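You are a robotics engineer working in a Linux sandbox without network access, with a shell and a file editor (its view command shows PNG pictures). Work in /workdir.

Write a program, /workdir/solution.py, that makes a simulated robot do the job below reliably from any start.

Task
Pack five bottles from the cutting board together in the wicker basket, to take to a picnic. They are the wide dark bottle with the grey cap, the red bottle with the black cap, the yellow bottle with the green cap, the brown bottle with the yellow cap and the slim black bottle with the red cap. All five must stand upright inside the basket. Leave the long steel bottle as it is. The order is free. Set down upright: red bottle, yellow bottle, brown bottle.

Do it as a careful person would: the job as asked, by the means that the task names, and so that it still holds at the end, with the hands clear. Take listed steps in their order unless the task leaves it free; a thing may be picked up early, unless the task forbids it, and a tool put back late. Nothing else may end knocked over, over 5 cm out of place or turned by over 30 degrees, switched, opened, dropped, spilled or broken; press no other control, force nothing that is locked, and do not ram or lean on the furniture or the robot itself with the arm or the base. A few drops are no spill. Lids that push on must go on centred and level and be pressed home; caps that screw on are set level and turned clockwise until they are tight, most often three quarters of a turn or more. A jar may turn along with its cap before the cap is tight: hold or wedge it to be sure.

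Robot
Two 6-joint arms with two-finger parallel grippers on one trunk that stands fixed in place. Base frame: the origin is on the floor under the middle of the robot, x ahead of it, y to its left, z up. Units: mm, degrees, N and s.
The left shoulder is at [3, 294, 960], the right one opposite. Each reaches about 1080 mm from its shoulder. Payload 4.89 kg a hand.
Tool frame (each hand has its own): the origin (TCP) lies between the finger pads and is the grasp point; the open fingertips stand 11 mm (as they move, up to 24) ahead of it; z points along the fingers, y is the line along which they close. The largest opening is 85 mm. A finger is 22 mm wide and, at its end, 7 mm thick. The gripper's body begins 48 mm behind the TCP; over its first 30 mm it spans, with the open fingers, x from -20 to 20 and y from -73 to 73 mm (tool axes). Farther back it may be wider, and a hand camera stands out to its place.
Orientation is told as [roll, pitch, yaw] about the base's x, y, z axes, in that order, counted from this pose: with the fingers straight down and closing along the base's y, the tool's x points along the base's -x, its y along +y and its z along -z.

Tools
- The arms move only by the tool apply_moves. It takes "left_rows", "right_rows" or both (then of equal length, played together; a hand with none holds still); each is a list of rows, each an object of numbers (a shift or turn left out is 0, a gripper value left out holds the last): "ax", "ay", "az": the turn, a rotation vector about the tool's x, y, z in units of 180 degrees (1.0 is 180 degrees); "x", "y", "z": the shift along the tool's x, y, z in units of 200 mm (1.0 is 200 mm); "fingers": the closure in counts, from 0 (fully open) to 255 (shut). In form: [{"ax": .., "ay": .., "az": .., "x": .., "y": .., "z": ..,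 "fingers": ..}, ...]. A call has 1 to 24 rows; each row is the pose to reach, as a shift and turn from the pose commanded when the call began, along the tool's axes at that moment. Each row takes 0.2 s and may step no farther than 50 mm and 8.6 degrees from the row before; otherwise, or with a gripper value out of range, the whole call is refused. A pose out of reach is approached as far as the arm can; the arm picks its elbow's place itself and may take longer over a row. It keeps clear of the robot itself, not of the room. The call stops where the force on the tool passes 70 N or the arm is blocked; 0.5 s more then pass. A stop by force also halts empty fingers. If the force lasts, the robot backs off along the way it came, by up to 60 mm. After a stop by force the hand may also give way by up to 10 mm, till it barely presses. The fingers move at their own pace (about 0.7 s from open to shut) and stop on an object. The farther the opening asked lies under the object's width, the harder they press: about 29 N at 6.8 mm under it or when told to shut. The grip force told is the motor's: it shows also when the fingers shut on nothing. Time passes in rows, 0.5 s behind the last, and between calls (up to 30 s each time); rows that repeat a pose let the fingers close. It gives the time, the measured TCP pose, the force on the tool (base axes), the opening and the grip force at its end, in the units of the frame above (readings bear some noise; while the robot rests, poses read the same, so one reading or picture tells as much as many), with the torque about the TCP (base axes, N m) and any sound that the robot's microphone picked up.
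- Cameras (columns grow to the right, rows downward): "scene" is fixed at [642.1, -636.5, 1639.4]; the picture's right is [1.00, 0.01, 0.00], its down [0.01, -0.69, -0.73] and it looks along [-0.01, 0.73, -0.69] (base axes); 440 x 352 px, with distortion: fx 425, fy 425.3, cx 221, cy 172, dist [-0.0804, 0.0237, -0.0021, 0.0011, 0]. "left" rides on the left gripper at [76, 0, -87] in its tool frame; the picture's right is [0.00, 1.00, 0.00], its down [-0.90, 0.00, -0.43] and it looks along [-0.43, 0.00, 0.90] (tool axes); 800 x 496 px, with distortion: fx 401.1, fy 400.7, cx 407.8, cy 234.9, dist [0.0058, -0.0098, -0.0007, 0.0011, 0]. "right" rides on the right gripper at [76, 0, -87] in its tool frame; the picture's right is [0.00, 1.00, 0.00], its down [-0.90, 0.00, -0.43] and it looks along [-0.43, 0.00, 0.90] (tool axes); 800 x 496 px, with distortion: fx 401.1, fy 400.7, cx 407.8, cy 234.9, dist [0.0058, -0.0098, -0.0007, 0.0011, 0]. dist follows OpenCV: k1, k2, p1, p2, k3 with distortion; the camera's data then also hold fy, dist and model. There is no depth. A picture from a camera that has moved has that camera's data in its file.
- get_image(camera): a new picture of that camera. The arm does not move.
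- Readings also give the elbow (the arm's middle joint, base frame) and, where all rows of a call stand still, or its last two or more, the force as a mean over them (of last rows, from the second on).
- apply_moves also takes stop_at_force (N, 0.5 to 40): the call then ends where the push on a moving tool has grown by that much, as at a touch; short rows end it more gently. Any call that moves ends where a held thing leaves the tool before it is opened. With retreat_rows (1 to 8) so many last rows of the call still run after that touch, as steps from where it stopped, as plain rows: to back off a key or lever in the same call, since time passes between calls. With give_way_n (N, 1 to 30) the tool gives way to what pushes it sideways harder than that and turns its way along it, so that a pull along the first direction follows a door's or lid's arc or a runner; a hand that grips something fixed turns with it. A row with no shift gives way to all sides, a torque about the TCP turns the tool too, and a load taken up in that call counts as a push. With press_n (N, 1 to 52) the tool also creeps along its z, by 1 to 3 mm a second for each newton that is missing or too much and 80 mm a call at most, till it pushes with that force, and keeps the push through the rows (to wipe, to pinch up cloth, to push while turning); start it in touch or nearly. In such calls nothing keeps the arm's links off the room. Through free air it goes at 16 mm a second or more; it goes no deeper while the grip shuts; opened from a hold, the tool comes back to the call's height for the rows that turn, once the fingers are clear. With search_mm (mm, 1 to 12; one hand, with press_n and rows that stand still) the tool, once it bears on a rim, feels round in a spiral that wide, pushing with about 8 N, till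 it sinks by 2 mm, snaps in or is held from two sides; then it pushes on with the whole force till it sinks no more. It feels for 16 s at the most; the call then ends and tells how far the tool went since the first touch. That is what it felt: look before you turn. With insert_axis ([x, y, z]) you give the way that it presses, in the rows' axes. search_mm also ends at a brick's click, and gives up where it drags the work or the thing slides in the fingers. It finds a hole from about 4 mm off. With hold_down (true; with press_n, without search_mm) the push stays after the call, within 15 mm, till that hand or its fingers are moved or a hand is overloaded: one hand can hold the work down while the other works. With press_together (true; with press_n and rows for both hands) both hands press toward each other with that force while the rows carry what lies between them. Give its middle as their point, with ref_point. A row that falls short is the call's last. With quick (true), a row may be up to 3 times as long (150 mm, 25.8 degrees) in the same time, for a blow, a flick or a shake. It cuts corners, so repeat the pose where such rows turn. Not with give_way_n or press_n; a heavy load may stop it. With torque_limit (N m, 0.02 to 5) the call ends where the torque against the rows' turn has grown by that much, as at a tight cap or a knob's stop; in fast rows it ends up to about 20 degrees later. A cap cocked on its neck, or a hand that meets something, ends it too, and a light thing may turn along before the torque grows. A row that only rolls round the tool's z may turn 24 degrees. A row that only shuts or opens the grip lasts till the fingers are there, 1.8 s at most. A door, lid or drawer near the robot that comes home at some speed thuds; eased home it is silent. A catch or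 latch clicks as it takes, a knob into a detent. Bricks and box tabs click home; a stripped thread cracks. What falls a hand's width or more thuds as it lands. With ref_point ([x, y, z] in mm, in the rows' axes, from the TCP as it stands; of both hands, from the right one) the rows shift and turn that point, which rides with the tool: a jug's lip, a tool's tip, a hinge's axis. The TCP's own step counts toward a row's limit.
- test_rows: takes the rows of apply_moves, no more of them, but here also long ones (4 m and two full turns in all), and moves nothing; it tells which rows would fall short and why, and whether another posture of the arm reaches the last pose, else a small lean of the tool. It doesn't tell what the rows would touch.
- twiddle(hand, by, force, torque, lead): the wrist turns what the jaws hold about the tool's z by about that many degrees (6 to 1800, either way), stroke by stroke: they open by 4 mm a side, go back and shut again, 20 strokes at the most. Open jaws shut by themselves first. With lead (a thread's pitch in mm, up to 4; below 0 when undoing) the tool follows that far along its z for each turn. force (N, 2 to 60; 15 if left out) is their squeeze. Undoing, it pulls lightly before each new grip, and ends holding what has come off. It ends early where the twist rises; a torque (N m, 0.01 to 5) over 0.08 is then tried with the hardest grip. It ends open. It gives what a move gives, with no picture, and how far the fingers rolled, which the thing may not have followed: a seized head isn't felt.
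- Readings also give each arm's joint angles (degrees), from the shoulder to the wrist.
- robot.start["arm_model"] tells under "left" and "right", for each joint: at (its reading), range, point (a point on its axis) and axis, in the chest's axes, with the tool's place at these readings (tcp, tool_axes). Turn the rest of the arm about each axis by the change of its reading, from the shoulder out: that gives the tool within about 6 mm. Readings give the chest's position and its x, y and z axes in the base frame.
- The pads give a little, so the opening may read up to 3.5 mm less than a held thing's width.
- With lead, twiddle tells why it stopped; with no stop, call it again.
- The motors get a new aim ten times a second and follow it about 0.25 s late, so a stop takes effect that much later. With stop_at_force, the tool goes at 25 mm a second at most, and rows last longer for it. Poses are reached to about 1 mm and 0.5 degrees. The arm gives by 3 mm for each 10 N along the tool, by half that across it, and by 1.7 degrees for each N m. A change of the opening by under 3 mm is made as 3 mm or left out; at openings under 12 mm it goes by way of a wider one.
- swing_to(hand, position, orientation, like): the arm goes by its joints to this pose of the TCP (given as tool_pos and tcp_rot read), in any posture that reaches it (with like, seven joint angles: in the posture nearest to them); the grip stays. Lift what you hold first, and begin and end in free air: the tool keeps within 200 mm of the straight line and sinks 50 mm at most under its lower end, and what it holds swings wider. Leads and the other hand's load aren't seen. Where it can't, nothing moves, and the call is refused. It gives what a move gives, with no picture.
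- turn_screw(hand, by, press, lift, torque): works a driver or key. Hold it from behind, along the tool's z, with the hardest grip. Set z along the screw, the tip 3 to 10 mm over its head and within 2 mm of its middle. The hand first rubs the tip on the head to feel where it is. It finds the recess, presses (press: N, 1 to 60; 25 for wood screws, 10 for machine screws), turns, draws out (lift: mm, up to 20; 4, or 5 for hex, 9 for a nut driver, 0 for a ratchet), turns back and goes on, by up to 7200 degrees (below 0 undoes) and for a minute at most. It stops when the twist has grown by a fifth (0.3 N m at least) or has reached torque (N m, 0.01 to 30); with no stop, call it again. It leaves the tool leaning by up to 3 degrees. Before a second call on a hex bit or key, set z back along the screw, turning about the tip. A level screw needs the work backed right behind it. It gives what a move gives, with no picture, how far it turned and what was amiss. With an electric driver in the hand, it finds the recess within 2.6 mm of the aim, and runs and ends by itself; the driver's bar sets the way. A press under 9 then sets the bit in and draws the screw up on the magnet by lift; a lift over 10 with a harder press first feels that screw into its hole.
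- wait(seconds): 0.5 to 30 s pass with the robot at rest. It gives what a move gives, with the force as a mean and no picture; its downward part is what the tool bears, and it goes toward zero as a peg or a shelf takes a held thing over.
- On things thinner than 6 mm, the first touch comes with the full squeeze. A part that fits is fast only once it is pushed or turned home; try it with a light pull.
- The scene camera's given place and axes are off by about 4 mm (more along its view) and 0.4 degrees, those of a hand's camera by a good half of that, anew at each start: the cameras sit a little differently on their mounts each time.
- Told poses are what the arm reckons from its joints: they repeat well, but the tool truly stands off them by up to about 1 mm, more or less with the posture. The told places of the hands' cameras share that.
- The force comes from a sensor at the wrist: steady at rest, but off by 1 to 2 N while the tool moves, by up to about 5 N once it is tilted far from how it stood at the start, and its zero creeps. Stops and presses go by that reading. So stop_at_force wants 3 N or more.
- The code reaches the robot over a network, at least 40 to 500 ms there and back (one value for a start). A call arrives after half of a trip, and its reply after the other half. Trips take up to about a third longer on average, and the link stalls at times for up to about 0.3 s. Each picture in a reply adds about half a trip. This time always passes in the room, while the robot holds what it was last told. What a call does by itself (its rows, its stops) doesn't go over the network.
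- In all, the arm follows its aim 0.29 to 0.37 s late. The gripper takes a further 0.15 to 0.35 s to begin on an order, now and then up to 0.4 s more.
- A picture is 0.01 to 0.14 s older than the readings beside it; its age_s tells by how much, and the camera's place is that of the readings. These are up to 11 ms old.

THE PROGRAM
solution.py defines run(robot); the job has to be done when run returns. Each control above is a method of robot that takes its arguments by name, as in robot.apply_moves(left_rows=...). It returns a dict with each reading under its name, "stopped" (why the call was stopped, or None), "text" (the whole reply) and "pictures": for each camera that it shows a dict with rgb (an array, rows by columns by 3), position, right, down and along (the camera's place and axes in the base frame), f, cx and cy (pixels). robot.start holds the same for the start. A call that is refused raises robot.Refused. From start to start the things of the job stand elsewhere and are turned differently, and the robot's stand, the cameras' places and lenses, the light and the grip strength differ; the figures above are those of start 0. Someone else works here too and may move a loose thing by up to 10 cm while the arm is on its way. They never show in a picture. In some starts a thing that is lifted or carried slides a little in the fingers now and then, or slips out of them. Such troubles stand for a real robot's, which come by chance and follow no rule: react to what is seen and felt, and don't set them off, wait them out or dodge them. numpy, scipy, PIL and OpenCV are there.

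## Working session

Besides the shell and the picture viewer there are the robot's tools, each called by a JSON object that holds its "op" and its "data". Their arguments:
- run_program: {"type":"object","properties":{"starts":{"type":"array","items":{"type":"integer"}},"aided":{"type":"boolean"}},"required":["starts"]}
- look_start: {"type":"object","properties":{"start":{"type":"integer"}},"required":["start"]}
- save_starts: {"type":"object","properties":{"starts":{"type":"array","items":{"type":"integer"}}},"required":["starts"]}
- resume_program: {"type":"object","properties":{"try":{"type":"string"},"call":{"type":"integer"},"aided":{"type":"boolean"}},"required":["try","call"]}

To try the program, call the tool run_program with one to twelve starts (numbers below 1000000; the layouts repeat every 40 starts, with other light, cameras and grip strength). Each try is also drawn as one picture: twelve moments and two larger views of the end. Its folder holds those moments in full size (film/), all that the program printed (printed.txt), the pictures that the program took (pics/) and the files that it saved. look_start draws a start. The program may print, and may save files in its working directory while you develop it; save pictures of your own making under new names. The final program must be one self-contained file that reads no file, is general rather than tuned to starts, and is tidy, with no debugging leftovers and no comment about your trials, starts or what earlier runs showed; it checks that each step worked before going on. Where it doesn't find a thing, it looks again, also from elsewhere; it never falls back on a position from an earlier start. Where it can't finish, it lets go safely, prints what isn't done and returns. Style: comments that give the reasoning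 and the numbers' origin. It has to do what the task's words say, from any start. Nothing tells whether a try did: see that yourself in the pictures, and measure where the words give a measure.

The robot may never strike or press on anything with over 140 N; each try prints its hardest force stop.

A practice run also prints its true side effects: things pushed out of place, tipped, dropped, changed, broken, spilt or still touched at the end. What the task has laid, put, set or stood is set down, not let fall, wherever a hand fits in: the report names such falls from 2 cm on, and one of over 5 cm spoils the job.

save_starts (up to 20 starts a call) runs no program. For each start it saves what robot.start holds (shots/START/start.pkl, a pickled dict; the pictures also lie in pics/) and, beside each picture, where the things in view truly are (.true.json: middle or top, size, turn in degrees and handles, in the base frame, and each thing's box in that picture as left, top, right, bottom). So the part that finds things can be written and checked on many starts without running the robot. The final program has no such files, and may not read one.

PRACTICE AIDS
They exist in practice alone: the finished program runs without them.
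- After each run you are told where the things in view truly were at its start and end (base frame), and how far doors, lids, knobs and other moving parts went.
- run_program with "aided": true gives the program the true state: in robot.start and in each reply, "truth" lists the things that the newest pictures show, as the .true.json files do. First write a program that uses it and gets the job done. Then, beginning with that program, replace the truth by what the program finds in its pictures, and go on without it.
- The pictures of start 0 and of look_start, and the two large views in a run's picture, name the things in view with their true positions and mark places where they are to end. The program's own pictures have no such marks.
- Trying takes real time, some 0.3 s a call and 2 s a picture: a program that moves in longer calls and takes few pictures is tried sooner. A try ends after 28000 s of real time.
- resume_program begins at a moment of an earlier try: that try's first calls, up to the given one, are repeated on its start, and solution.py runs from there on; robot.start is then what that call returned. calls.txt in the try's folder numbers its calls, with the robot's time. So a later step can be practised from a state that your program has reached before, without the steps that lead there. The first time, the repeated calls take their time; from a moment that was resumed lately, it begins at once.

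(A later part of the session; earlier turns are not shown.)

```bash
cd /workdir && ls -la . src dev runs shots | head -120 && cat src/a_geometry.py
```

```text
.:
total 56
drwxr-xr-x  8 agent agent  4096 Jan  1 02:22 .
drwxr-xr-x 22 root  root   4096 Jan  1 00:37 ..
drwxr-xr-x  2 agent agent  4096 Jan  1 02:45 dev
drwxr-xr-x  2 agent agent  4096 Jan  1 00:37 pics
drwxr-xr-x 16 agent agent  4096 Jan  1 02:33 runs
drwxr-xr-x 22 agent agent  4096 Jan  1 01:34 shots
-rw-r--r--  1 agent agent 23616 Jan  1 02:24 solution.py
drwxr-xr-x  2 agent agent  4096 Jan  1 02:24 src
drwxr-xr-x  3 agent agent  4096 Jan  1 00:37 start0

dev:
total 13476
drwxr-xr-x 2 agent agent    4096 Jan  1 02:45 .
drwxr-xr-x 8 agent agent    4096 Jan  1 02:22 ..
-rw-r--r-- 1 agent agent  677358 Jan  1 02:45 S.pkl
-rw-r--r-- 1 agent agent    5100 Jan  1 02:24 aided.py
-rw-r--r-- 1 agent agent    1365 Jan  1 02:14 cam.py
-rw-r--r-- 1 agent agent     632 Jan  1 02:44 data.py
-rw-r--r-- 1 agent agent    1636 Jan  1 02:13 kin.py
-rw-r--r-- 1 agent agent     596 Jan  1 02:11 list.py
-rw-r--r-- 1 agent agent 2476769 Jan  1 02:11 m0.png
-rw-r--r-- 1 agent agent 2605203 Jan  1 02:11 m1.png
-rw-r--r-- 1 agent agent 2198915 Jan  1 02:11 m2.png
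-rw-r--r-- 1 agent agent     684 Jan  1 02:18 mont.py
-rw-r--r-- 1 agent agent 4473196 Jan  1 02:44 o.png
-rw-r--r-- 1 agent agent 1309934 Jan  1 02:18 o2.png
-rw-r--r-- 1 agent agent    3095 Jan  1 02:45 stats.py
-rw-r--r-- 1 agent agent    1893 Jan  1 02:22 tplan.py

runs:
total 64
drwxr-xr-x 16 agent agent 4096 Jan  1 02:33 .
drwxr-xr-x  8 agent agent 4096 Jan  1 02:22 ..
drwxr-xr-x  4 agent agent 4096 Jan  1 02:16 002_start0
drwxr-xr-x  4 agent agent 4096 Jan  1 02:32 003_start0
drwxr-xr-x  4 agent agent 4096 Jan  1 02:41 004_start1
drwxr-xr-x  4 agent agent 4096 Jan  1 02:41 004_start10
drwxr-xr-x  4 agent agent 4096 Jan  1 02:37 004_start11
drwxr-xr-x  4 agent agent 4096 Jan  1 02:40 004_start12
drwxr-xr-x  4 agent agent 4096 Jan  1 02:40 004_start2
drwxr-xr-x  4 agent agent 4096 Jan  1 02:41 004_start3
drwxr-xr-x  4 agent agent 4096 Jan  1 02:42 004_start4
drwxr-xr-x  4 agent agent 4096 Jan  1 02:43 004_start5
drwxr-xr-x  4 agent agent 4096 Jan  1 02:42 004_start6
drwxr-xr-x  4 agent agent 4096 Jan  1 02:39 004_start7
drwxr-xr-x  4 agent agent 4096 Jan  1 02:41 004_start8
drwxr-xr-x  4 agent agent 4096 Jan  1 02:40 004_start9

shots:
total 88
drwxr-xr-x 22 agent agent 4096 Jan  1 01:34 .
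drwxr-xr-x  8 agent agent 4096 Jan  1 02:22 ..
drwxr-xr-x  3 agent agent 4096 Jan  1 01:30 0
drwxr-xr-x  3 agent agent 4096 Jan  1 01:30 1
drwxr-xr-x  3 agent agent 4096 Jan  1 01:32 10
drwxr-xr-x  3 agent agent 4096 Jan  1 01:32 11
drwxr-xr-x  3 agent agent 4096 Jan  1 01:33 12
drwxr-xr-x  3 agent agent 4096 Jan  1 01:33 13
drwxr-xr-x  3 agent agent 4096 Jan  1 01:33 14
drwxr-xr-x  3 agent agent 4096 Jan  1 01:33 15
drwxr-xr-x  3 agent agent 4096 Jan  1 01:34 16
drwxr-xr-x  3 agent agent 4096 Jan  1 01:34 17
drwxr-xr-x  3 agent agent 4096 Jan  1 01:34 18
drwxr-xr-x  3 agent agent 4096 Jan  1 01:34 19
drwxr-xr-x  3 agent agent 4096 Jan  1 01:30 2
drwxr-xr-x  3 agent agent 4096 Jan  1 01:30 3
drwxr-xr-x  3 agent agent 4096 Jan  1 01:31 4
drwxr-xr-x  3 agent agent 4096 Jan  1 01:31 5
drwxr-xr-x  3 agent agent 4096 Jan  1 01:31 6
drwxr-xr-x  3 agent agent 4096 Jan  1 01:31 7
drwxr-xr-x  3 agent agent 4096 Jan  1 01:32 8
drwxr-xr-x  3 agent agent 4096 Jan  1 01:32 9

src:
total 32
drwxr-xr-x 2 agent agent 4096 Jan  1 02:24 .
drwxr-xr-x 8 agent agent 4096 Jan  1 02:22 ..
-rw-r--r-- 1 agent agent 9360 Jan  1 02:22 a_geometry.py
-rw-r--r-- 1 agent agent 6475 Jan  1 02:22 c_plan.py
-rw-r--r-- 1 agent agent 2681 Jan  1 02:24 d_hand.py
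"""Pack five bottles from the cutting board upright into the wicker basket."""

import functools
import heapq
import itertools
from dataclasses import dataclass
from typing import NamedTuple

import cv2
import numpy as np
from scipy.optimize import least_squares, minimize
from scipy.spatial.transform import Rotation

UP = np.array([0.0, 0.0, 1.0])
BOARD_Z = 934.0
BOARD_HALF = np.array([200.0, 202.0])
FRIDGE_GAP = 58.0
BASKET_FLOOR_Z = BOARD_Z + 5
BASKET_RIM_Z = BOARD_Z + 100
BASKET_HALF = np.array([92.5, 68.0])
BASKET_CORNER = 25.0
RIM_WIDTH = 11.0


def unit(v):
    return v / np.linalg.norm(v, axis=-1, keepdims=True)


def heading(degrees):
    a = np.radians(degrees)
    return np.stack([np.cos(a), np.sin(a), np.zeros_like(a)], -1)


def rounded_box(points, half, corner=0.0):
    """Signed distance from a centred box with rounded corners, in any dimension."""
    q = np.abs(points) - (half - corner)
    return np.linalg.norm(np.maximum(q, 0), axis=-1) + np.minimum(q.max(-1), 0) - corner


class Kind:
    def __init__(self, name, outline):
        self.name = name
        self.outline = np.array(outline, float)
        self.radius = self.outline[0, 0]
        self.cap_radius, self.height = self.outline[-1]
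        self.cap_height = self.height - self.outline[-2, 1]
        self.grip_depth = min(10.0, self.cap_height - 10)

    def radius_at(self, height):
        return np.interp(height, self.outline[:, 1], self.outline[:, 0])

    def distances(self):
        radius, height = np.meshgrid(np.arange(0, 120, 0.5), np.arange(-80, 260, 0.5), indexing="ij")
        inside = (radius <= self.radius_at(height)) & (height >= 0) & (height <= self.height)
        away = [cv2.distanceTransform(m.astype(np.uint8), cv2.DIST_L2, 5) for m in (~inside, inside)]
        return (away[0] - away[1]) / 2


GREENS = Kind("wide dark bottle", [(37, 0), (37, 106), (35, 115), (29.5, 125), (29.5, 143)])
SOY = Kind("slim black bottle", [(28, 0), (28, 108), (24, 128), (13, 157), (16, 158), (16, 180)])
LEMON = Kind("yellow bottle", [(25, 0), (25, 82), (22, 97), (13, 117), (16, 118), (16, 140)])
SESAME = Kind("brown bottle", [(24, 0), (24, 90), (21, 106), (13, 127), (16, 128), (16, 150)])
HOT = Kind("red bottle", [(22, 0), (22, 90), (19.5, 106), (13, 127), (16, 128), (16, 150)])
KINDS = (GREENS, SOY, LEMON, SESAME, HOT)


@dataclass(eq=False)
class Bottle:
    kind: Kind
    top: np.ndarray
    axis: np.ndarray

    @classmethod
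    def standing(cls, kind, xy, floor):
        return cls(kind, np.array([xy[0], xy[1], floor + kind.height]), UP)

    @property
    def foot(self):
        return self.top - self.kind.height * self.axis

    @property
    def lean(self):
        return np.degrees(np.arccos(np.clip(self.axis[2], -1, 1)))

    def distance(self, points):
        offset = points - self.foot
        height = offset @ self.axis
        radius = np.sqrt(np.maximum(np.einsum("...i,...i", offset, offset) - height ** 2, 0))
        table = self.kind.distances
        return table[np.minimum(2 * radius + 0.5, len(table) - 1).astype(int),
                     np.clip(2 * height + 160.5, 0, table.shape[1] - 1).astype(int)]

    def spokes(self, count):
        side = unit(np.cross(self.axis, [0.6, 0.8, 0.0] if abs(self.axis[2]) > 0.5 else UP))
        return heading(np.arange(count) * 360 / count) @ np.array([side, np.cross(self.axis, side), self.axis])

    def surface(self):
        heights = np.linspace(0, self.kind.height, 14)
        rings = self.kind.radius_at(heights)[:, None, None] * self.spokes(16)
        return (self.foot + heights[:, None, None] * self.axis + rings).reshape(-1, 3)


@dataclass(eq=False)
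class Basket:
    middle: np.ndarray
    yaw: float

    @property
    def axes(self):
        return heading(np.array([self.yaw, self.yaw + 90]))[:, :2]

    def local(self, points):
        return (points[..., :2] - self.middle) @ self.axes.T

    def world(self, local):
        return self.middle + local @ self.axes

    def depth_inside(self, points):
        return -rounded_box(self.local(points), BASKET_HALF, BASKET_CORNER)

    def distance(self, points):
        aside = np.abs(self.depth_inside(points) + RIM_WIDTH / 2) - RIM_WIDTH / 2
        above = points[..., 2] - (BASKET_RIM_Z + RIM_WIDTH / 2)
        return np.hypot(np.maximum(aside, 0), np.maximum(above, 0)) + np.minimum(np.maximum(aside, above), 0)


@dataclass(eq=False)
class Block:
    low: np.ndarray
    high: np.ndarray

    def distance(self, points):
        return rounded_box(points - (self.low + self.high) / 2, (self.high - self.low) / 2)


def room_blocks(board):
    def block(x, y, top):
        return Block(np.array([board[0] + x[0], board[1] + y[0], 0]), np.array([board[0] + x[1], board[1] + y[1], top]))
    wall = BOARD_HALF[1] + FRIDGE_GAP
    return [block((-260, 600), (-1500, wall), BOARD_Z),
            block((-380, 600), (wall, 1500), 1900),
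            block((130, 600), (-350, 110), BOARD_Z + 85),
            block((230, 600), (-1500, wall), BOARD_Z + 170),
            block((-260, 600), (-1500, -430), BOARD_Z + 170)]


class Pose(NamedTuple):
    p: np.ndarray
    R: np.ndarray

    def shifted(self, by):
        return Pose(self.p + by, self.R)

    def carry(self, bottle):
        return Bottle(bottle.kind, self.p + self.R @ bottle.top, self.R @ bottle.axis)

    def relative(self, bottle):
        return Bottle(bottle.kind, (bottle.top - self.p) @ self.R, bottle.axis @ self.R)


FINGERS_DOWN = np.diag([-1.0, 1.0, -1.0])


def hand_axes(azimuth, tilt):
    ahead = heading(azimuth)
    sin, cos = (f(np.radians(tilt))[..., None] for f in (np.sin, np.cos))
    x, z = cos * ahead + sin * UP, sin * ahead - cos * UP
    return np.stack([x, np.cross(z, x), z], -1)


def turn_between(a, b):
    return Rotation.from_matrix(a.R.T @ b.R).as_rotvec(degrees=True)


def blend(a, b, shares):
    turns = Rotation.from_rotvec(shares[:, None] * turn_between(a, b), degrees=True)
    return Pose(a.p + shares[:, None] * (b.p - a.p), a.R @ turns.as_matrix())


SHOULDER = np.array([60.0, -420.0, 960.0])
UPPER_ARM, FOREARM, WRIST_ASIDE, WRIST_AHEAD, TOOL_LENGTH = 425.0, 392.0, 134.0, 100.0, 242.1
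LINK_RADIUS = 50.0


def solve_arm(pose):
    def dot(a, b):
        return np.einsum("...i,...i", a, b)
    x, z = pose.R[..., 0], pose.R[..., 2]
    wrist = pose.p - TOOL_LENGTH * z - SHOULDER
    pan = np.arctan2(wrist[..., 1], wrist[..., 0]) - np.arcsin(
        WRIST_ASIDE / np.maximum(np.hypot(wrist[..., 0], wrist[..., 1]), WRIST_ASIDE))
    ahead, left = heading(np.degrees(pan)), heading(np.degrees(pan) + 90)
    link = unit(np.cross(z, left) + 1e-9)
    knuckle = wrist - WRIST_AHEAD * link
    out, up = dot(knuckle, ahead), knuckle[..., 2]
    bend = np.arccos(np.clip((out ** 2 + up ** 2 - UPPER_ARM ** 2 - FOREARM ** 2) / (2 * UPPER_ARM * FOREARM), -1, 1))
    lift = np.arctan2(out, up) - np.arctan2(FOREARM * np.sin(bend), UPPER_ARM + FOREARM * np.cos(bend))
    pitch = lift + bend - np.arctan2(-link[..., 2], dot(link, ahead))
    swivel = np.arccos(np.clip(dot(z, left), -1, 1))
    roll = np.arctan2(dot(np.cross(x, link), z), -dot(link, x))
    joints = np.degrees(np.stack([pan, lift, 0 * pan, bend, pitch, swivel, roll], -1))
    elbow = UPPER_ARM * (np.sin(lift)[..., None] * ahead + np.cos(lift)[..., None] * UP)
    forearm_end = knuckle - WRIST_ASIDE * left
    chain = [wrist - 10 * z, knuckle + 15 * left, forearm_end - 20 * left, elbow]
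    links = [a + s * (b - a) for a, b in zip(chain, chain[1:]) for s in np.linspace(0, 1, 6)]
    return joints, SHOULDER + np.stack(links, -2)


def reachable(pose, spare=0.0):
    joints = solve_arm(pose)[0]
    low = np.array([-100, -60, -1, 12 + spare, 0, 30, -60])
    high = np.array([100, 100, 1, 135, 205, 150, 172 - spare / 2])
    return ((joints > low) & (joints < high)).all(-1)


def box_skin(x, y, z):
    sides = [np.linspace(a, b, int((b - a) / 9) + 2) for a, b in (x, y, z)]
    grid = np.stack(np.meshgrid(*sides, indexing="ij"), -1)
    skin = np.ones(grid.shape[:3], bool)
    skin[1:-1, 1:-1, 1:-1] = False
    return grid[skin]


def finger_boxes(opening):
    inner = opening / 2
    tip = 11 + np.sqrt(57.5 ** 2 - (inner - 5.7) ** 2) - 44
    return [((-11, 11), (inner, inner + 8), (tip - 8, tip)),
            ((-12, 12), (inner, inner + 16), (tip - 38, tip - 8)),
            ((-14, 14), (inner + 4, inner + 32), (tip - 58, tip - 40)),
            ((-20, 20), (min(inner, 10), inner + 14), (-78, tip - 46)),
            ((-14, 14), (30, max(inner + 32, 68)), (-94, tip - 62))]


@functools.lru_cache(maxsize=None)
def hand_points(opening):
    finger = np.vstack([box_skin(*box) for box in finger_boxes(opening)])
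    rings = [radius * heading(np.arange(0, 360, 15)) + z * UP
             for radius, z in [(28, -80), (38, -90)] + [(41, z) for z in range(-105, -240, -20)]]
    return np.vstack([finger, finger * [1, -1, 1], *rings,
                      box_skin((-56, -48), (-22, 22), (-126, -72)),
                      box_skin((85, 103), (-24, 24), (-118, -74))])


def clearances(poses, points, obstacles):
    cloud = poses.p[..., None, :] + points @ np.swapaxes(poses.R, -1, -2)
    links = solve_arm(poses)[1]
    return np.stack([np.minimum(thing.distance(cloud).min(-1), thing.distance(links).min(-1) - LINK_RADIUS)
                     for thing in obstacles], -1)
```

```bash
cd /workdir && cat src/c_plan.py src/d_hand.py dev/aided.py
```

```text
GRIP_AHEAD = 8.0
TILTS = np.arange(0.0, 71, 10)
AZIMUTHS = np.arange(10.0, 141, 10)
ROUTE_CLEARANCE = 24.0


def pick_opening(kind):
    return min(2 * kind.cap_radius + 24, 85.0)


def release_opening(kind):
    return 2 * kind.cap_radius + 14


def cap_grasp(bottle, axes):
    return Pose(bottle.top - bottle.kind.grip_depth * UP - GRIP_AHEAD * axes[..., 2], axes)


def risk(clearance):
    return np.exp(-np.minimum(clearance, 40) / 4)


def find_route(start, goal, points, obstacles):
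    ends = Pose(np.array([start.p, goal.p]), np.array([start.R, goal.R]))
    needed = np.minimum(ROUTE_CLEARANCE, clearances(ends, points, obstacles).min(0) - 1.5)

    def free(poses):
        return reachable(poses, -3) & (clearances(poses, points, obstacles) >= needed).all(-1)

    def length(a, b):
        return np.linalg.norm(b.p - a.p) + 2 * np.linalg.norm(turn_between(a, b))

    nodes = [start, goal]
    for end in (start, goal):
        home = np.degrees(np.arctan2(*(SHOULDER - end.p)[1::-1]))
        backs = [0 * UP] + [far * heading(home + aside) for far in (45, 110) for aside in (0, -45, 45)]
        places = np.array([end.p + back + rise * UP for back in backs for rise in (40, 90, 125, 160, 195)])
        usable = free(Pose(places, np.broadcast_to(end.R, (len(places), 3, 3))))
        nodes += [Pose(place, end.R) for place in places[usable]]
    lengths = functools.cache(lambda i, j: length(nodes[i], nodes[j]))
    queue, settled = [(0.0, 0.0, [0])], set()
    while queue:
        _, so_far, path = heapq.heappop(queue)
        here = path[-1]
        if here in settled:
            continue
        if len(path) > 1:
            shares = np.linspace(0, 1, int(lengths(path[-2], here) / 14) + 3)[1:-1]
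            poses = blend(nodes[path[-2]], nodes[here], shares)
            if not all(free(Pose(poses.p[i::3], poses.R[i::3])).all() for i in range(min(3, len(shares)))):
                continue
        if here == 1:
            return [nodes[i] for i in path[1:]]
        settled.add(here)
        for other in set(range(len(nodes))) - settled:
            total = so_far + lengths(here, other) + 40
            heapq.heappush(queue, (total + lengths(other, 1), total, path + [other]))
    return None


def packing_gaps(places, radii, count):
    first, second = np.triu_indices(len(radii), 1)
    first, second = first[first < count], second[first < count]
    between = np.linalg.norm(places[first] - places[second], axis=1) - radii[first] - radii[second]
    walls = BASKET_HALF - np.abs(places[:count]) - radii[:count, None]
    corners = -rounded_box(places[:count], BASKET_HALF, BASKET_CORNER) - radii[:count]
    return np.concatenate([between, walls.ravel(), corners])


def widen_gaps(kinds, places, packed):
    radii = np.array([kind.radius for kind in [*kinds, *packed]])
    fixed = np.reshape(list(packed.values()), (-1, 2))

    def gaps(x):
        return packing_gaps(np.vstack([x[:-1].reshape(-1, 2), fixed]), radii, len(kinds))

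    x = minimize(lambda x: -x[-1] - np.minimum(gaps(x), 14).sum() / 50, np.append(places, 0), method="SLSQP",
                 constraints={"type": "ineq", "fun": lambda x: gaps(x) - x[-1]},
                 options={"maxiter": 40, "ftol": 1e-3}).x
    return gaps(x).min(), dict(zip(kinds, x[:-1].reshape(-1, 2)))


def packings(kinds, packed):
    found = []
    if not packed and len(kinds) == len(KINDS):
        rows = np.array([[35, 23], [-50, 30], [-60, -30], [0, -37], [60, -37]])
        for small in itertools.permutations(KINDS[2:]):
            gap, places = widen_gaps([*KINDS[:2], *small], rows, {})
            found += [(gap, {kind: place * mirror for kind, place in places.items()})
                      for mirror in itertools.product((1, -1), repeat=2)]
        return found
    random = np.random.default_rng(0)
    for _ in range(12 * len(kinds)):
        gap, places = widen_gaps(kinds, random.uniform(-1, 1, (len(kinds), 2)) * (BASKET_HALF - 28), packed)
        if all(max(np.linalg.norm(places[k] - other[k]) for k in kinds) > 12 for _, other in found):
            found.append((gap, places))
    best = max(gap for gap, _ in found)
    return sorted((f for f in found if f[0] > best - 2), key=lambda f: -f[0])[:12]


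class GraspTable:
    def __init__(self, bottle, opening, rise, fixed, others):
        self.axes = hand_axes(*np.meshgrid(AZIMUTHS, TILTS))
        poses = cap_grasp(bottle, self.axes)
        usable = reachable(poses, 6) & reachable(poses.shifted(rise * UP), 3)
        self.others = [other.kind for other in others]
        self.room = np.full((*usable.shape, len(fixed) + len(others)), -99.0)
        self.room[usable] = clearances(Pose(poses.p[usable], poses.R[usable]), hand_points(opening), fixed + others)
        self.fixed = len(fixed)

    def costs(self, present):
        columns = [*range(self.fixed)] + [self.fixed + i for i, kind in enumerate(self.others) if kind in present]
        return risk(self.room[..., columns]).sum(-1) + 1e-4 * np.abs(AZIMUTHS - 55)


class Step(NamedTuple):
    kind: Kind
    pick_axes: np.ndarray
    places: dict
    cost: float


def plan_next(waiting, packed, basket, fixed):
    kinds = [bottle.kind for bottle in waiting]
    fixed = fixed + [basket] + packed
    picks = {b.kind: GraspTable(b, pick_opening(b.kind), 25, fixed, [o for o in waiting if o is not b])
             for b in waiting}
    best = None
    for gap, places in packings(kinds, {b.kind: basket.local(b.top) for b in packed}):
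        targets = [Bottle.standing(kind, basket.world(places[kind]), BASKET_FLOOR_Z) for kind in kinds]
        drops = {b.kind: GraspTable(b, release_opening(b.kind), 170, fixed, [o for o in targets if o is not b])
                 for b in targets}

        @functools.cache
        def finish(left):
            options = []
            for kind in left:
                pick = picks[kind].costs(left)
                by_tilt = pick.min(1) + drops[kind].costs(set(kinds) - set(left)).min(1) + 3e-4 * np.abs(TILTS - 30)
                tilt = by_tilt.argmin()
                rest = tuple(k for k in left if k is not kind)
                total = by_tilt[tilt] + (finish(rest).cost if rest else 10 * risk(gap))
                options.append(Step(kind, picks[kind].axes[tilt, pick[tilt].argmin()], places, total))
            return min(options, key=lambda step: step.cost)

        step = finish(tuple(kinds))
        if best is None or step.cost < best.cost:
            best = step
    return best


ROW_SHIFT, ROW_TURN, ROWS_PER_CALL = 40.0, 8.0, 24
FULL_OPENING = 85.3


def read_pose(reply, side):
    turn = Rotation.from_euler("xyz", reply[f"{side}_tcp_rot"], degrees=True).as_matrix()
    return Pose(np.array(reply[f"{side}_tool_pos"]), turn @ FINGERS_DOWN)


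def told_orientation(axes):
    return Rotation.from_matrix(axes @ FINGERS_DOWN).as_euler("xyz", degrees=True).tolist()


class Hand:
    def __init__(self, robot, side):
        self.robot, self.side = robot, side
        self.note(robot.start)
        self.aim = self.pose

    def note(self, reply):
        self.pose = read_pose(reply, self.side)
        self.width = reply[f"{self.side}_width"]
        self.force = np.array(reply[f"{self.side}_wrist_force"])

    def play(self, poses, opening=None, **options):
        rows = []
        for pose in poses:
            shift, turn = (pose.p - self.aim.p) @ self.aim.R / 200, turn_between(self.aim, pose) / 180
            rows.append(dict(zip(("x", "y", "z", "ax", "ay", "az"), map(float, [*shift, *turn]))))
            if opening is not None:
                rows[-1]["fingers"] = round(255 * (1 - opening / FULL_OPENING))
        reply = self.robot.apply_moves(**{f"{self.side}_rows": rows}, **options)
        self.note(reply)
        arrived = (not reply["stopped"] and np.linalg.norm(self.pose.p - poses[-1].p) < 6
                   and np.linalg.norm(turn_between(self.pose, poses[-1])) < 3)
        self.aim = poses[-1] if arrived else self.pose
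        return arrived

    def move(self, *waypoints, opening=None, row_shift=ROW_SHIFT, **options):
        calls, last = [[]], self.aim
        for goal in waypoints:
            steps = max(np.linalg.norm(goal.p - last.p) / row_shift, np.linalg.norm(turn_between(last, goal)) / ROW_TURN)
            if "stop_at_force" in options:
                shares = np.linspace(0, 1, int(steps) + 2)[1:]
            else:
                t = np.linspace(0, 1, int(1.5 * steps) + 3)[1:]
                shares = t * t * (3 - 2 * t)
            if len(calls[-1]) + len(shares) > ROWS_PER_CALL:
                calls.append([])
            calls[-1] += [Pose(p, R) for p, R in zip(*blend(last, goal, shares))]
            last = goal
        return all(self.play(call[i:i + ROWS_PER_CALL], opening, **options)
                   for call in calls for i in range(0, len(call), ROWS_PER_CALL))

    def grip(self, opening):
        self.play([self.aim], opening)

    def swing(self, pose, like):
        self.note(self.robot.swing_to(hand=self.side, position=pose.p.tolist(),
                                      orientation=told_orientation(pose.R), like=list(map(float, like))))
        self.aim = self.pose


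import pickle,time
NAMES={'greens bottle':GREENS,'soy sauce bottle':SOY,'lemon juice bottle':LEMON,'sesame oil bottle':SESAME,'hot sauce bottle':HOT}
class Spy:
    def __init__(s,robot):
        s.r=robot; s.start=robot.start; s.Refused=robot.Refused; s.n=0; s.T={}; s.last=robot.start; s.log=[]; s.eat(robot.start)
    def eat(s,r):
        tr=r.get('truth') or []
        if isinstance(tr,dict): tr=tr.get('things',sum([v if isinstance(v,list) else v.get('things',[]) for v in tr.values() if isinstance(v,(list,dict))],[]))
        for t in tr:
            if 'centre' in t:
                o=s.T.get(t['name'])
                if o and (np.linalg.norm(np.subtract(o['centre'],t['centre']))>1.5 or o.get('tilt')!=t.get('tilt')): print('      truth',t['name'],t['centre'],t.get('tilt'),t.get('yaw'),t.get('foot_top_z'),{k:v for k,v in t.items() if k not in('name','centre','tilt','yaw','foot_top_z','size','box')})
                s.T[t['name']]=t
        return tr
    def __getattr__(s,k):
        f=getattr(s.r,k)
        def g(**a):
            r=f(**a); s.n+=1
            if 'right_tool_pos' in r:
                s.last=r; print(f"    [{s.n}] {k} t={r['clock']} p={r['right_tool_pos']} o={r['right_tcp_rot']} w={r['right_width']} g={r['right_gripper_force']} F={r['right_wrist_force']} T={r['right_ft_torque']}",r['stopped'] or '',[l for l in r['text'].split('\n') if 'sound' in l or 'heard' in l] or '')
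            tr=s.eat(r)
            if k=='get_image':
                s.log.append(dict(n=s.n,cam=a['camera'],truth=tr,known=dict(s.T),p=s.last['right_tool_pos'],o=s.last['right_tcp_rot'],w=s.last['right_width'])); pickle.dump(s.log,open('log.pkl','wb'))
            return r
        return g
def run(robot):
    print(str(robot.start['truth'])[:300])
    robot=Spy(robot); T=robot.T
    hand,left=Hand(robot,'right'),Hand(robot,'left')
    left.move(Pose(np.array([300.,230,1300]),FINGERS_DOWN))
    left.move(Pose(np.array([330.,190,1290]),hand_axes(np.array(140.),np.array(-38.))))
    def pic(c='right'): robot.get_image(camera=c)
    P=Pose(np.array([600.,-160,1350]),hand_axes(np.array(45.),np.array(45.))); hand.swing(P,solve_arm(P)[0]); pic()
    d=np.array(T['freezer door']['centre'][:2]); board=d+[330,-552.]; room=room_blocks(board)
    hand.move(Pose(np.r_[board+[-70,-70],1300],hand_axes(np.array(50.),np.array(45.)))); pic()
    hand.move(Pose(np.r_[board+[-100,-170],1280],hand_axes(np.array(45.),np.array(30.)))); pic(); pic('left')
    def bot(k):
        t=T[[n for n in NAMES if NAMES[n] is k][0]]; return Bottle(k,np.array(t['centre'])+UP*k.height/2,UP),t['tilt']
    def bask(): t=T['woven basket']; return Basket(np.array(t['centre'][:2]),t['yaw']+180)
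    done=[]
    for attempt in range(9):
        if len(done)==5: break
        if any(bot(k)[1]>10 for k in KINDS): print('FALLEN'); pic('left'); pic('scene'); return
        waiting=[bot(k)[0] for k in KINDS if k not in done]; packed=[bot(k)[0] for k in done]; basket=bask()
        st=plan_next(waiting,packed,basket,room); k=st.kind; b=bot(k)[0]; print('NEXT',k.name,b.top)
        obs=room+[basket]+packed+[o for o in waiting if o.kind is not k]
        g=cap_grasp(b,st.pick_axes); hover=g.shifted(-75*g.R[:,2])
        r=find_route(hand.aim,hover,hand_points(85.),obs+[b]); hand.move(*r,opening=pick_opening(k)); pic()
        if np.linalg.norm(bot(k)[0].top-b.top)>4: print('MOVED'); continue
        hand.move(g,stop_at_force=8,row_shift=10); pic()
        if np.linalg.norm(bot(k)[0].top-b.top)>4: print('MOVED LATE'); hand.move(hover); continue
        hand.grip(0); held=hand.pose.relative(b)
        tb=Bottle.standing(k,basket.world(st.places[k]),BASKET_FLOOR_Z); ti=int(round(np.degrees(np.arccos(-g.R[2,2]))/10))
        tab=GraspTable(tb,release_opening(k),170,obs,[]); ai=tab.costs(())[ti].argmin(); goal=cap_grasp(tb,tab.axes[ti,ai])
        r=find_route(g.shifted(25*UP),goal.shifted(170*UP),np.vstack([hand_points(2*k.cap_radius),held.surface()]),obs)
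        if r is None: print('NO ROUTE'); r=[g.shifted(170*UP-[60,40,0]),goal.shifted(170*UP)]
        ok=hand.move(g.shifted(25*UP),*r); pic(); pic('left')
        print('   expected centre',hand.pose.carry(held).top-UP*k.height/2,'true',bot(k)[0].top-UP*k.height/2,bot(k)[1])
        if not ok or hand.width<20:
            print('LOST'); hand.move(Pose(np.r_[board+[-100,-120],1300],hand_axes(np.array(45.),np.array(35.))),opening=85); pic(); continue
        if np.linalg.norm(bask().middle-basket.middle)>3: print('BASKET MOVED'); basket=bask()
        goal=goal.shifted(np.r_[basket.world(st.places[k])-bot(k)[0].top[:2],0])
        ok=hand.move(goal.shifted(15*UP),stop_at_force=5,row_shift=10)
        if ok: hand.move(goal.shifted(-8*UP),stop_at_force=4,row_shift=1.5)
        print('   goal z',goal.p[2]); pic()
        hand.grip(release_opening(k)); hand.move(hand.aim.shifted(70*UP)); pic()
        print('   wanted',basket.world(st.places[k]),'got',bot(k)[0].top,bot(k)[1]); done.append(k)
    hand.move(hand.aim.shifted(90*UP),Pose(np.r_[board+[-130,-170],1280],hand_axes(np.array(45.),np.array(30.))),opening=85); pic()
```

```bash
cd /workdir && cat dev/data.py dev/cam.py dev/mont.py dev/stats.py
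```

```text
import pickle,glob,sys,json,cv2,numpy as np
def entries(run,cam='right'):
    log=pickle.load(open(run+'/log.pkl','rb'))
    files=sorted(f for f in glob.glob(run+'/pics/*.png') if not f.split('/')[-1].startswith('000'))
    files.sort(key=lambda f:int(f.split('/')[-1].split('_')[0]))
    assert len(files)==len(log),(len(files),len(log))
    for e,f in zip(log,files): e['file']=f
    return [e for e in log if e['cam']==cam]
def picture(e):
    f=e['file']; c=json.load(open(f[:-4]+'.json')); c['rgb']=cv2.imread(f)[:,:,::-1].copy()
    for k in ('position','right','down','along','dist'): c[k]=np.array(c[k],float)
    return c
import numpy as np,cv2,json
def proj(c,P):
    P=np.asarray(P,float)-np.array(c['position'])
    x=P@np.array(c['right']);y=P@np.array(c['down']);z=P@np.array(c['along'])
    x=x/z;y=y/z;k1,k2,p1,p2,k3=c['dist'];r=x*x+y*y;g=1+k1*r+k2*r*r
    return np.stack([c['f']*(x*g+2*p1*x*y+p2*(r+2*x*x))+c['cx'],c['fy']*(y*g+p1*(r+2*y*y)+2*p2*x*y)+c['cy']],-1)
def load(path):
    c=json.load(open(path[:-4]+'.json')); c['rgb']=cv2.imread(path)[:,:,::-1].copy(); return c
def rectify(c,o,u,v,ur,vr,s=2,grid=50):
    U,V=np.meshgrid(np.arange(ur[0],ur[1],1/s),np.arange(vr[0],vr[1],1/s))
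    P=np.array(o)+U[...,None]*np.array(u)+V[...,None]*np.array(v)
    q=proj(c,P).astype(np.float32)
    im=cv2.remap(np.ascontiguousarray(c['rgb'][:,:,::-1]),q[...,0],q[...,1],cv2.INTER_CUBIC)
    if grid:
        g=im.copy()
        for a in range(int(np.ceil(ur[0]/grid))*grid,int(ur[1]),grid):
            x=int((a-ur[0])*s); cv2.line(g,(x,0),(x,im.shape[0]),(0,255,0),1); cv2.putText(im,str(a),(x+2,12),0,0.4,(0,255,255),1); cv2.putText(g,str(a),(x+2,12),0,0.4,(0,255,255),1)
        for a in range(int(np.ceil(vr[0]/grid))*grid,int(vr[1]),grid):
            y=int((a-vr[0])*s); cv2.line(g,(0,y),(im.shape[1],y),(0,255,0),1); cv2.putText(im,str(a),(2,y-2),0,0.4,(0,255,255),1); cv2.putText(g,str(a),(2,y-2),0,0.4,(0,255,255),1)
        im=cv2.addWeighted(im,.6,g,.4,0)
    return im
import sys,cv2,numpy as np
def mont(ims,cols,out,scale=1):
    h=max(i.shape[0] for i in ims);w=max(i.shape[1] for i in ims)
    ims=[cv2.copyMakeBorder(i,0,h-i.shape[0],0,w-i.shape[1],0) for i in ims]
    while len(ims)%cols: ims.append(np.zeros_like(ims[0]))
    m=np.vstack([np.hstack(ims[i:i+cols]) for i in range(0,len(ims),cols)])
    if scale!=1: m=cv2.resize(m,None,fx=scale,fy=scale,interpolation=cv2.INTER_AREA)
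    cv2.imwrite(out,m)
if __name__=='__main__':
    ims=[]
    for f in sys.argv[3:]:
        im=cv2.imread(f); cv2.putText(im,f.split('/')[-1][:-4],(5,20),0,0.6,(0,255,0),2); ims.append(im)
    mont(ims,int(sys.argv[1]),'/workdir/dev/o.png',float(sys.argv[2]))
import sys; sys.path.insert(0,'/workdir/dev')
from data import *; from cam import proj
exec(open('/workdir/src/a_geometry.py').read())
NAMES={'greens bottle':GREENS,'soy sauce bottle':SOY,'lemon juice bottle':LEMON,'sesame oil bottle':SESAME,'hot sauce bottle':HOT}
def hull(c,pts):
    return cv2.convexHull(proj(c,pts).astype(np.float32)).astype(np.int32)
S={}
for run in ['/workdir/runs/003_start0']+sorted(glob.glob('/workdir/runs/004_*')):
    for e in entries(run)[::2]:
        c=picture(e); pose=Pose(np.array(e['p']),Rotation.from_euler('xyz',e['o'],degrees=True).as_matrix()@FINGERS_DOWN)
        lab=np.zeros((496,800),np.int32); names=['bg']
        def paint(n,pts):
            if ((pts-c['position'])@c['along']).min()<40: return
            names.append(n); cv2.fillConvexPoly(lab,hull(c,pts),len(names)-1)
        K=e['known']; bd=np.array(K['freezer door']['centre'][:2])+[330,-552]
        paint('board',np.array([[bd[0]+a*195,bd[1]+b*197,934] for a in(-1,1) for b in (-1,1)]))
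        paint('steel',np.array([[bd[0]+a,bd[1]+b,z] for a in(105,210) for b in (-175,100) for z in (934,1000)]))
        t=K['woven basket']; bk=Basket(np.array(t['centre'][:2]),t['yaw'])
        ang=np.arange(0,360,10.)+5; h=heading(ang)[:,:2]
        ring=lambda g,z: np.c_[bk.world(np.sign(h)*(BASKET_HALF-25)+h*(25+g)),np.full(len(h),z)]
        paint('wall',np.vstack([ring(12,934),ring(12,1034)]))
        items=[(1034,'rim',ring(10,1034)),(1034.1,'inside',ring(1,1034))]
        seen={t['name'] for t in e['truth']}
        for n,k in NAMES.items():
            t=K[n]
            if t['tilt']>5: continue
            b=Bottle(k,np.array(t['centre'])+UP*k.height/2,UP); ins=bk.depth_inside(b.top)>0
            for z in np.r_[np.arange(0,k.height,4),k.height]:
                part='top' if z==k.height else 'capside' if z>k.height-k.cap_height else 'shoulder' if z>k.height*.66 else 'body'
                zz=b.foot[2]+z
                if ins and zz<1034: continue
                items.append((zz,n.split()[0]+' '+part if n in seen else 'x',b.foot+z*UP+k.radius_at(z)*b.spokes(24)))
        for z,n,p in sorted(items,key=lambda i:i[0]): paint(n,p)
        for bx in finger_boxes(min(e['w'],85)):
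            for m in (1,-1):
                p=np.array(list(itertools.product(*bx)))*[1,m,1]; p[:,2]=np.maximum(p[:,2],-50); paint('finger',pose.p+p@pose.R.T)
        un=sorted(set(names)); L=np.array([un.index(n) for n in names])[lab].astype(np.uint8)
        good=(cv2.erode(L,np.ones((9,9)))==cv2.dilate(L,np.ones((9,9))))
        rgb=cv2.GaussianBlur(c['rgb'],(0,0),1)
        for i,n in enumerate(un):
            px=rgb[good&(L==i)]
            if len(px)>20: S.setdefault(n,[]).append(px[np.random.randint(0,len(px),60)])
pickle.dump(S,open('/workdir/dev/S.pkl','wb'))
for n in sorted(S):
    px=np.vstack(S[n]); hsv=cv2.cvtColor(px[None].astype(np.float32)/255,cv2.COLOR_RGB2HSV)[0]; h=(hsv[:,0]+180)%360-180
    q=[2,10,50,90,98]; print(f'{n:16s}{len(S[n]):4d} H',np.percentile(h,q).round().astype(int),'S',np.percentile(hsv[:,1],q).round(2),'V',np.percentile(hsv[:,2],q).round(2))
```

```bash
cd /workdir && ls runs/004_start2/pics | grep png | tr '\n' ' ' && python dev/mont.py 3 0.8 $(ls runs/004_start2/pics/*right.png | sed -n 2,10p)
```

```text
000_left.png 000_right.png 000_scene.png 005_right.png 008_right.png 010_right.png 011_left.png 014_right.png 016_right.png 020_right.png 021_left.png 025_right.png 029_right.png 032_right.png 034_right.png 038_right.png 039_left.png 043_right.png 047_right.png 049_right.png 052_right.png 056_right.png 057_left.png 061_right.png 065_right.png 067_right.png 070_right.png 074_right.png 075_left.png 079_right.png 082_right.png 085_right.png 087_right.png 092_right.png 093_left.png 097_right.png 100_right.png 103_right.png 
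```

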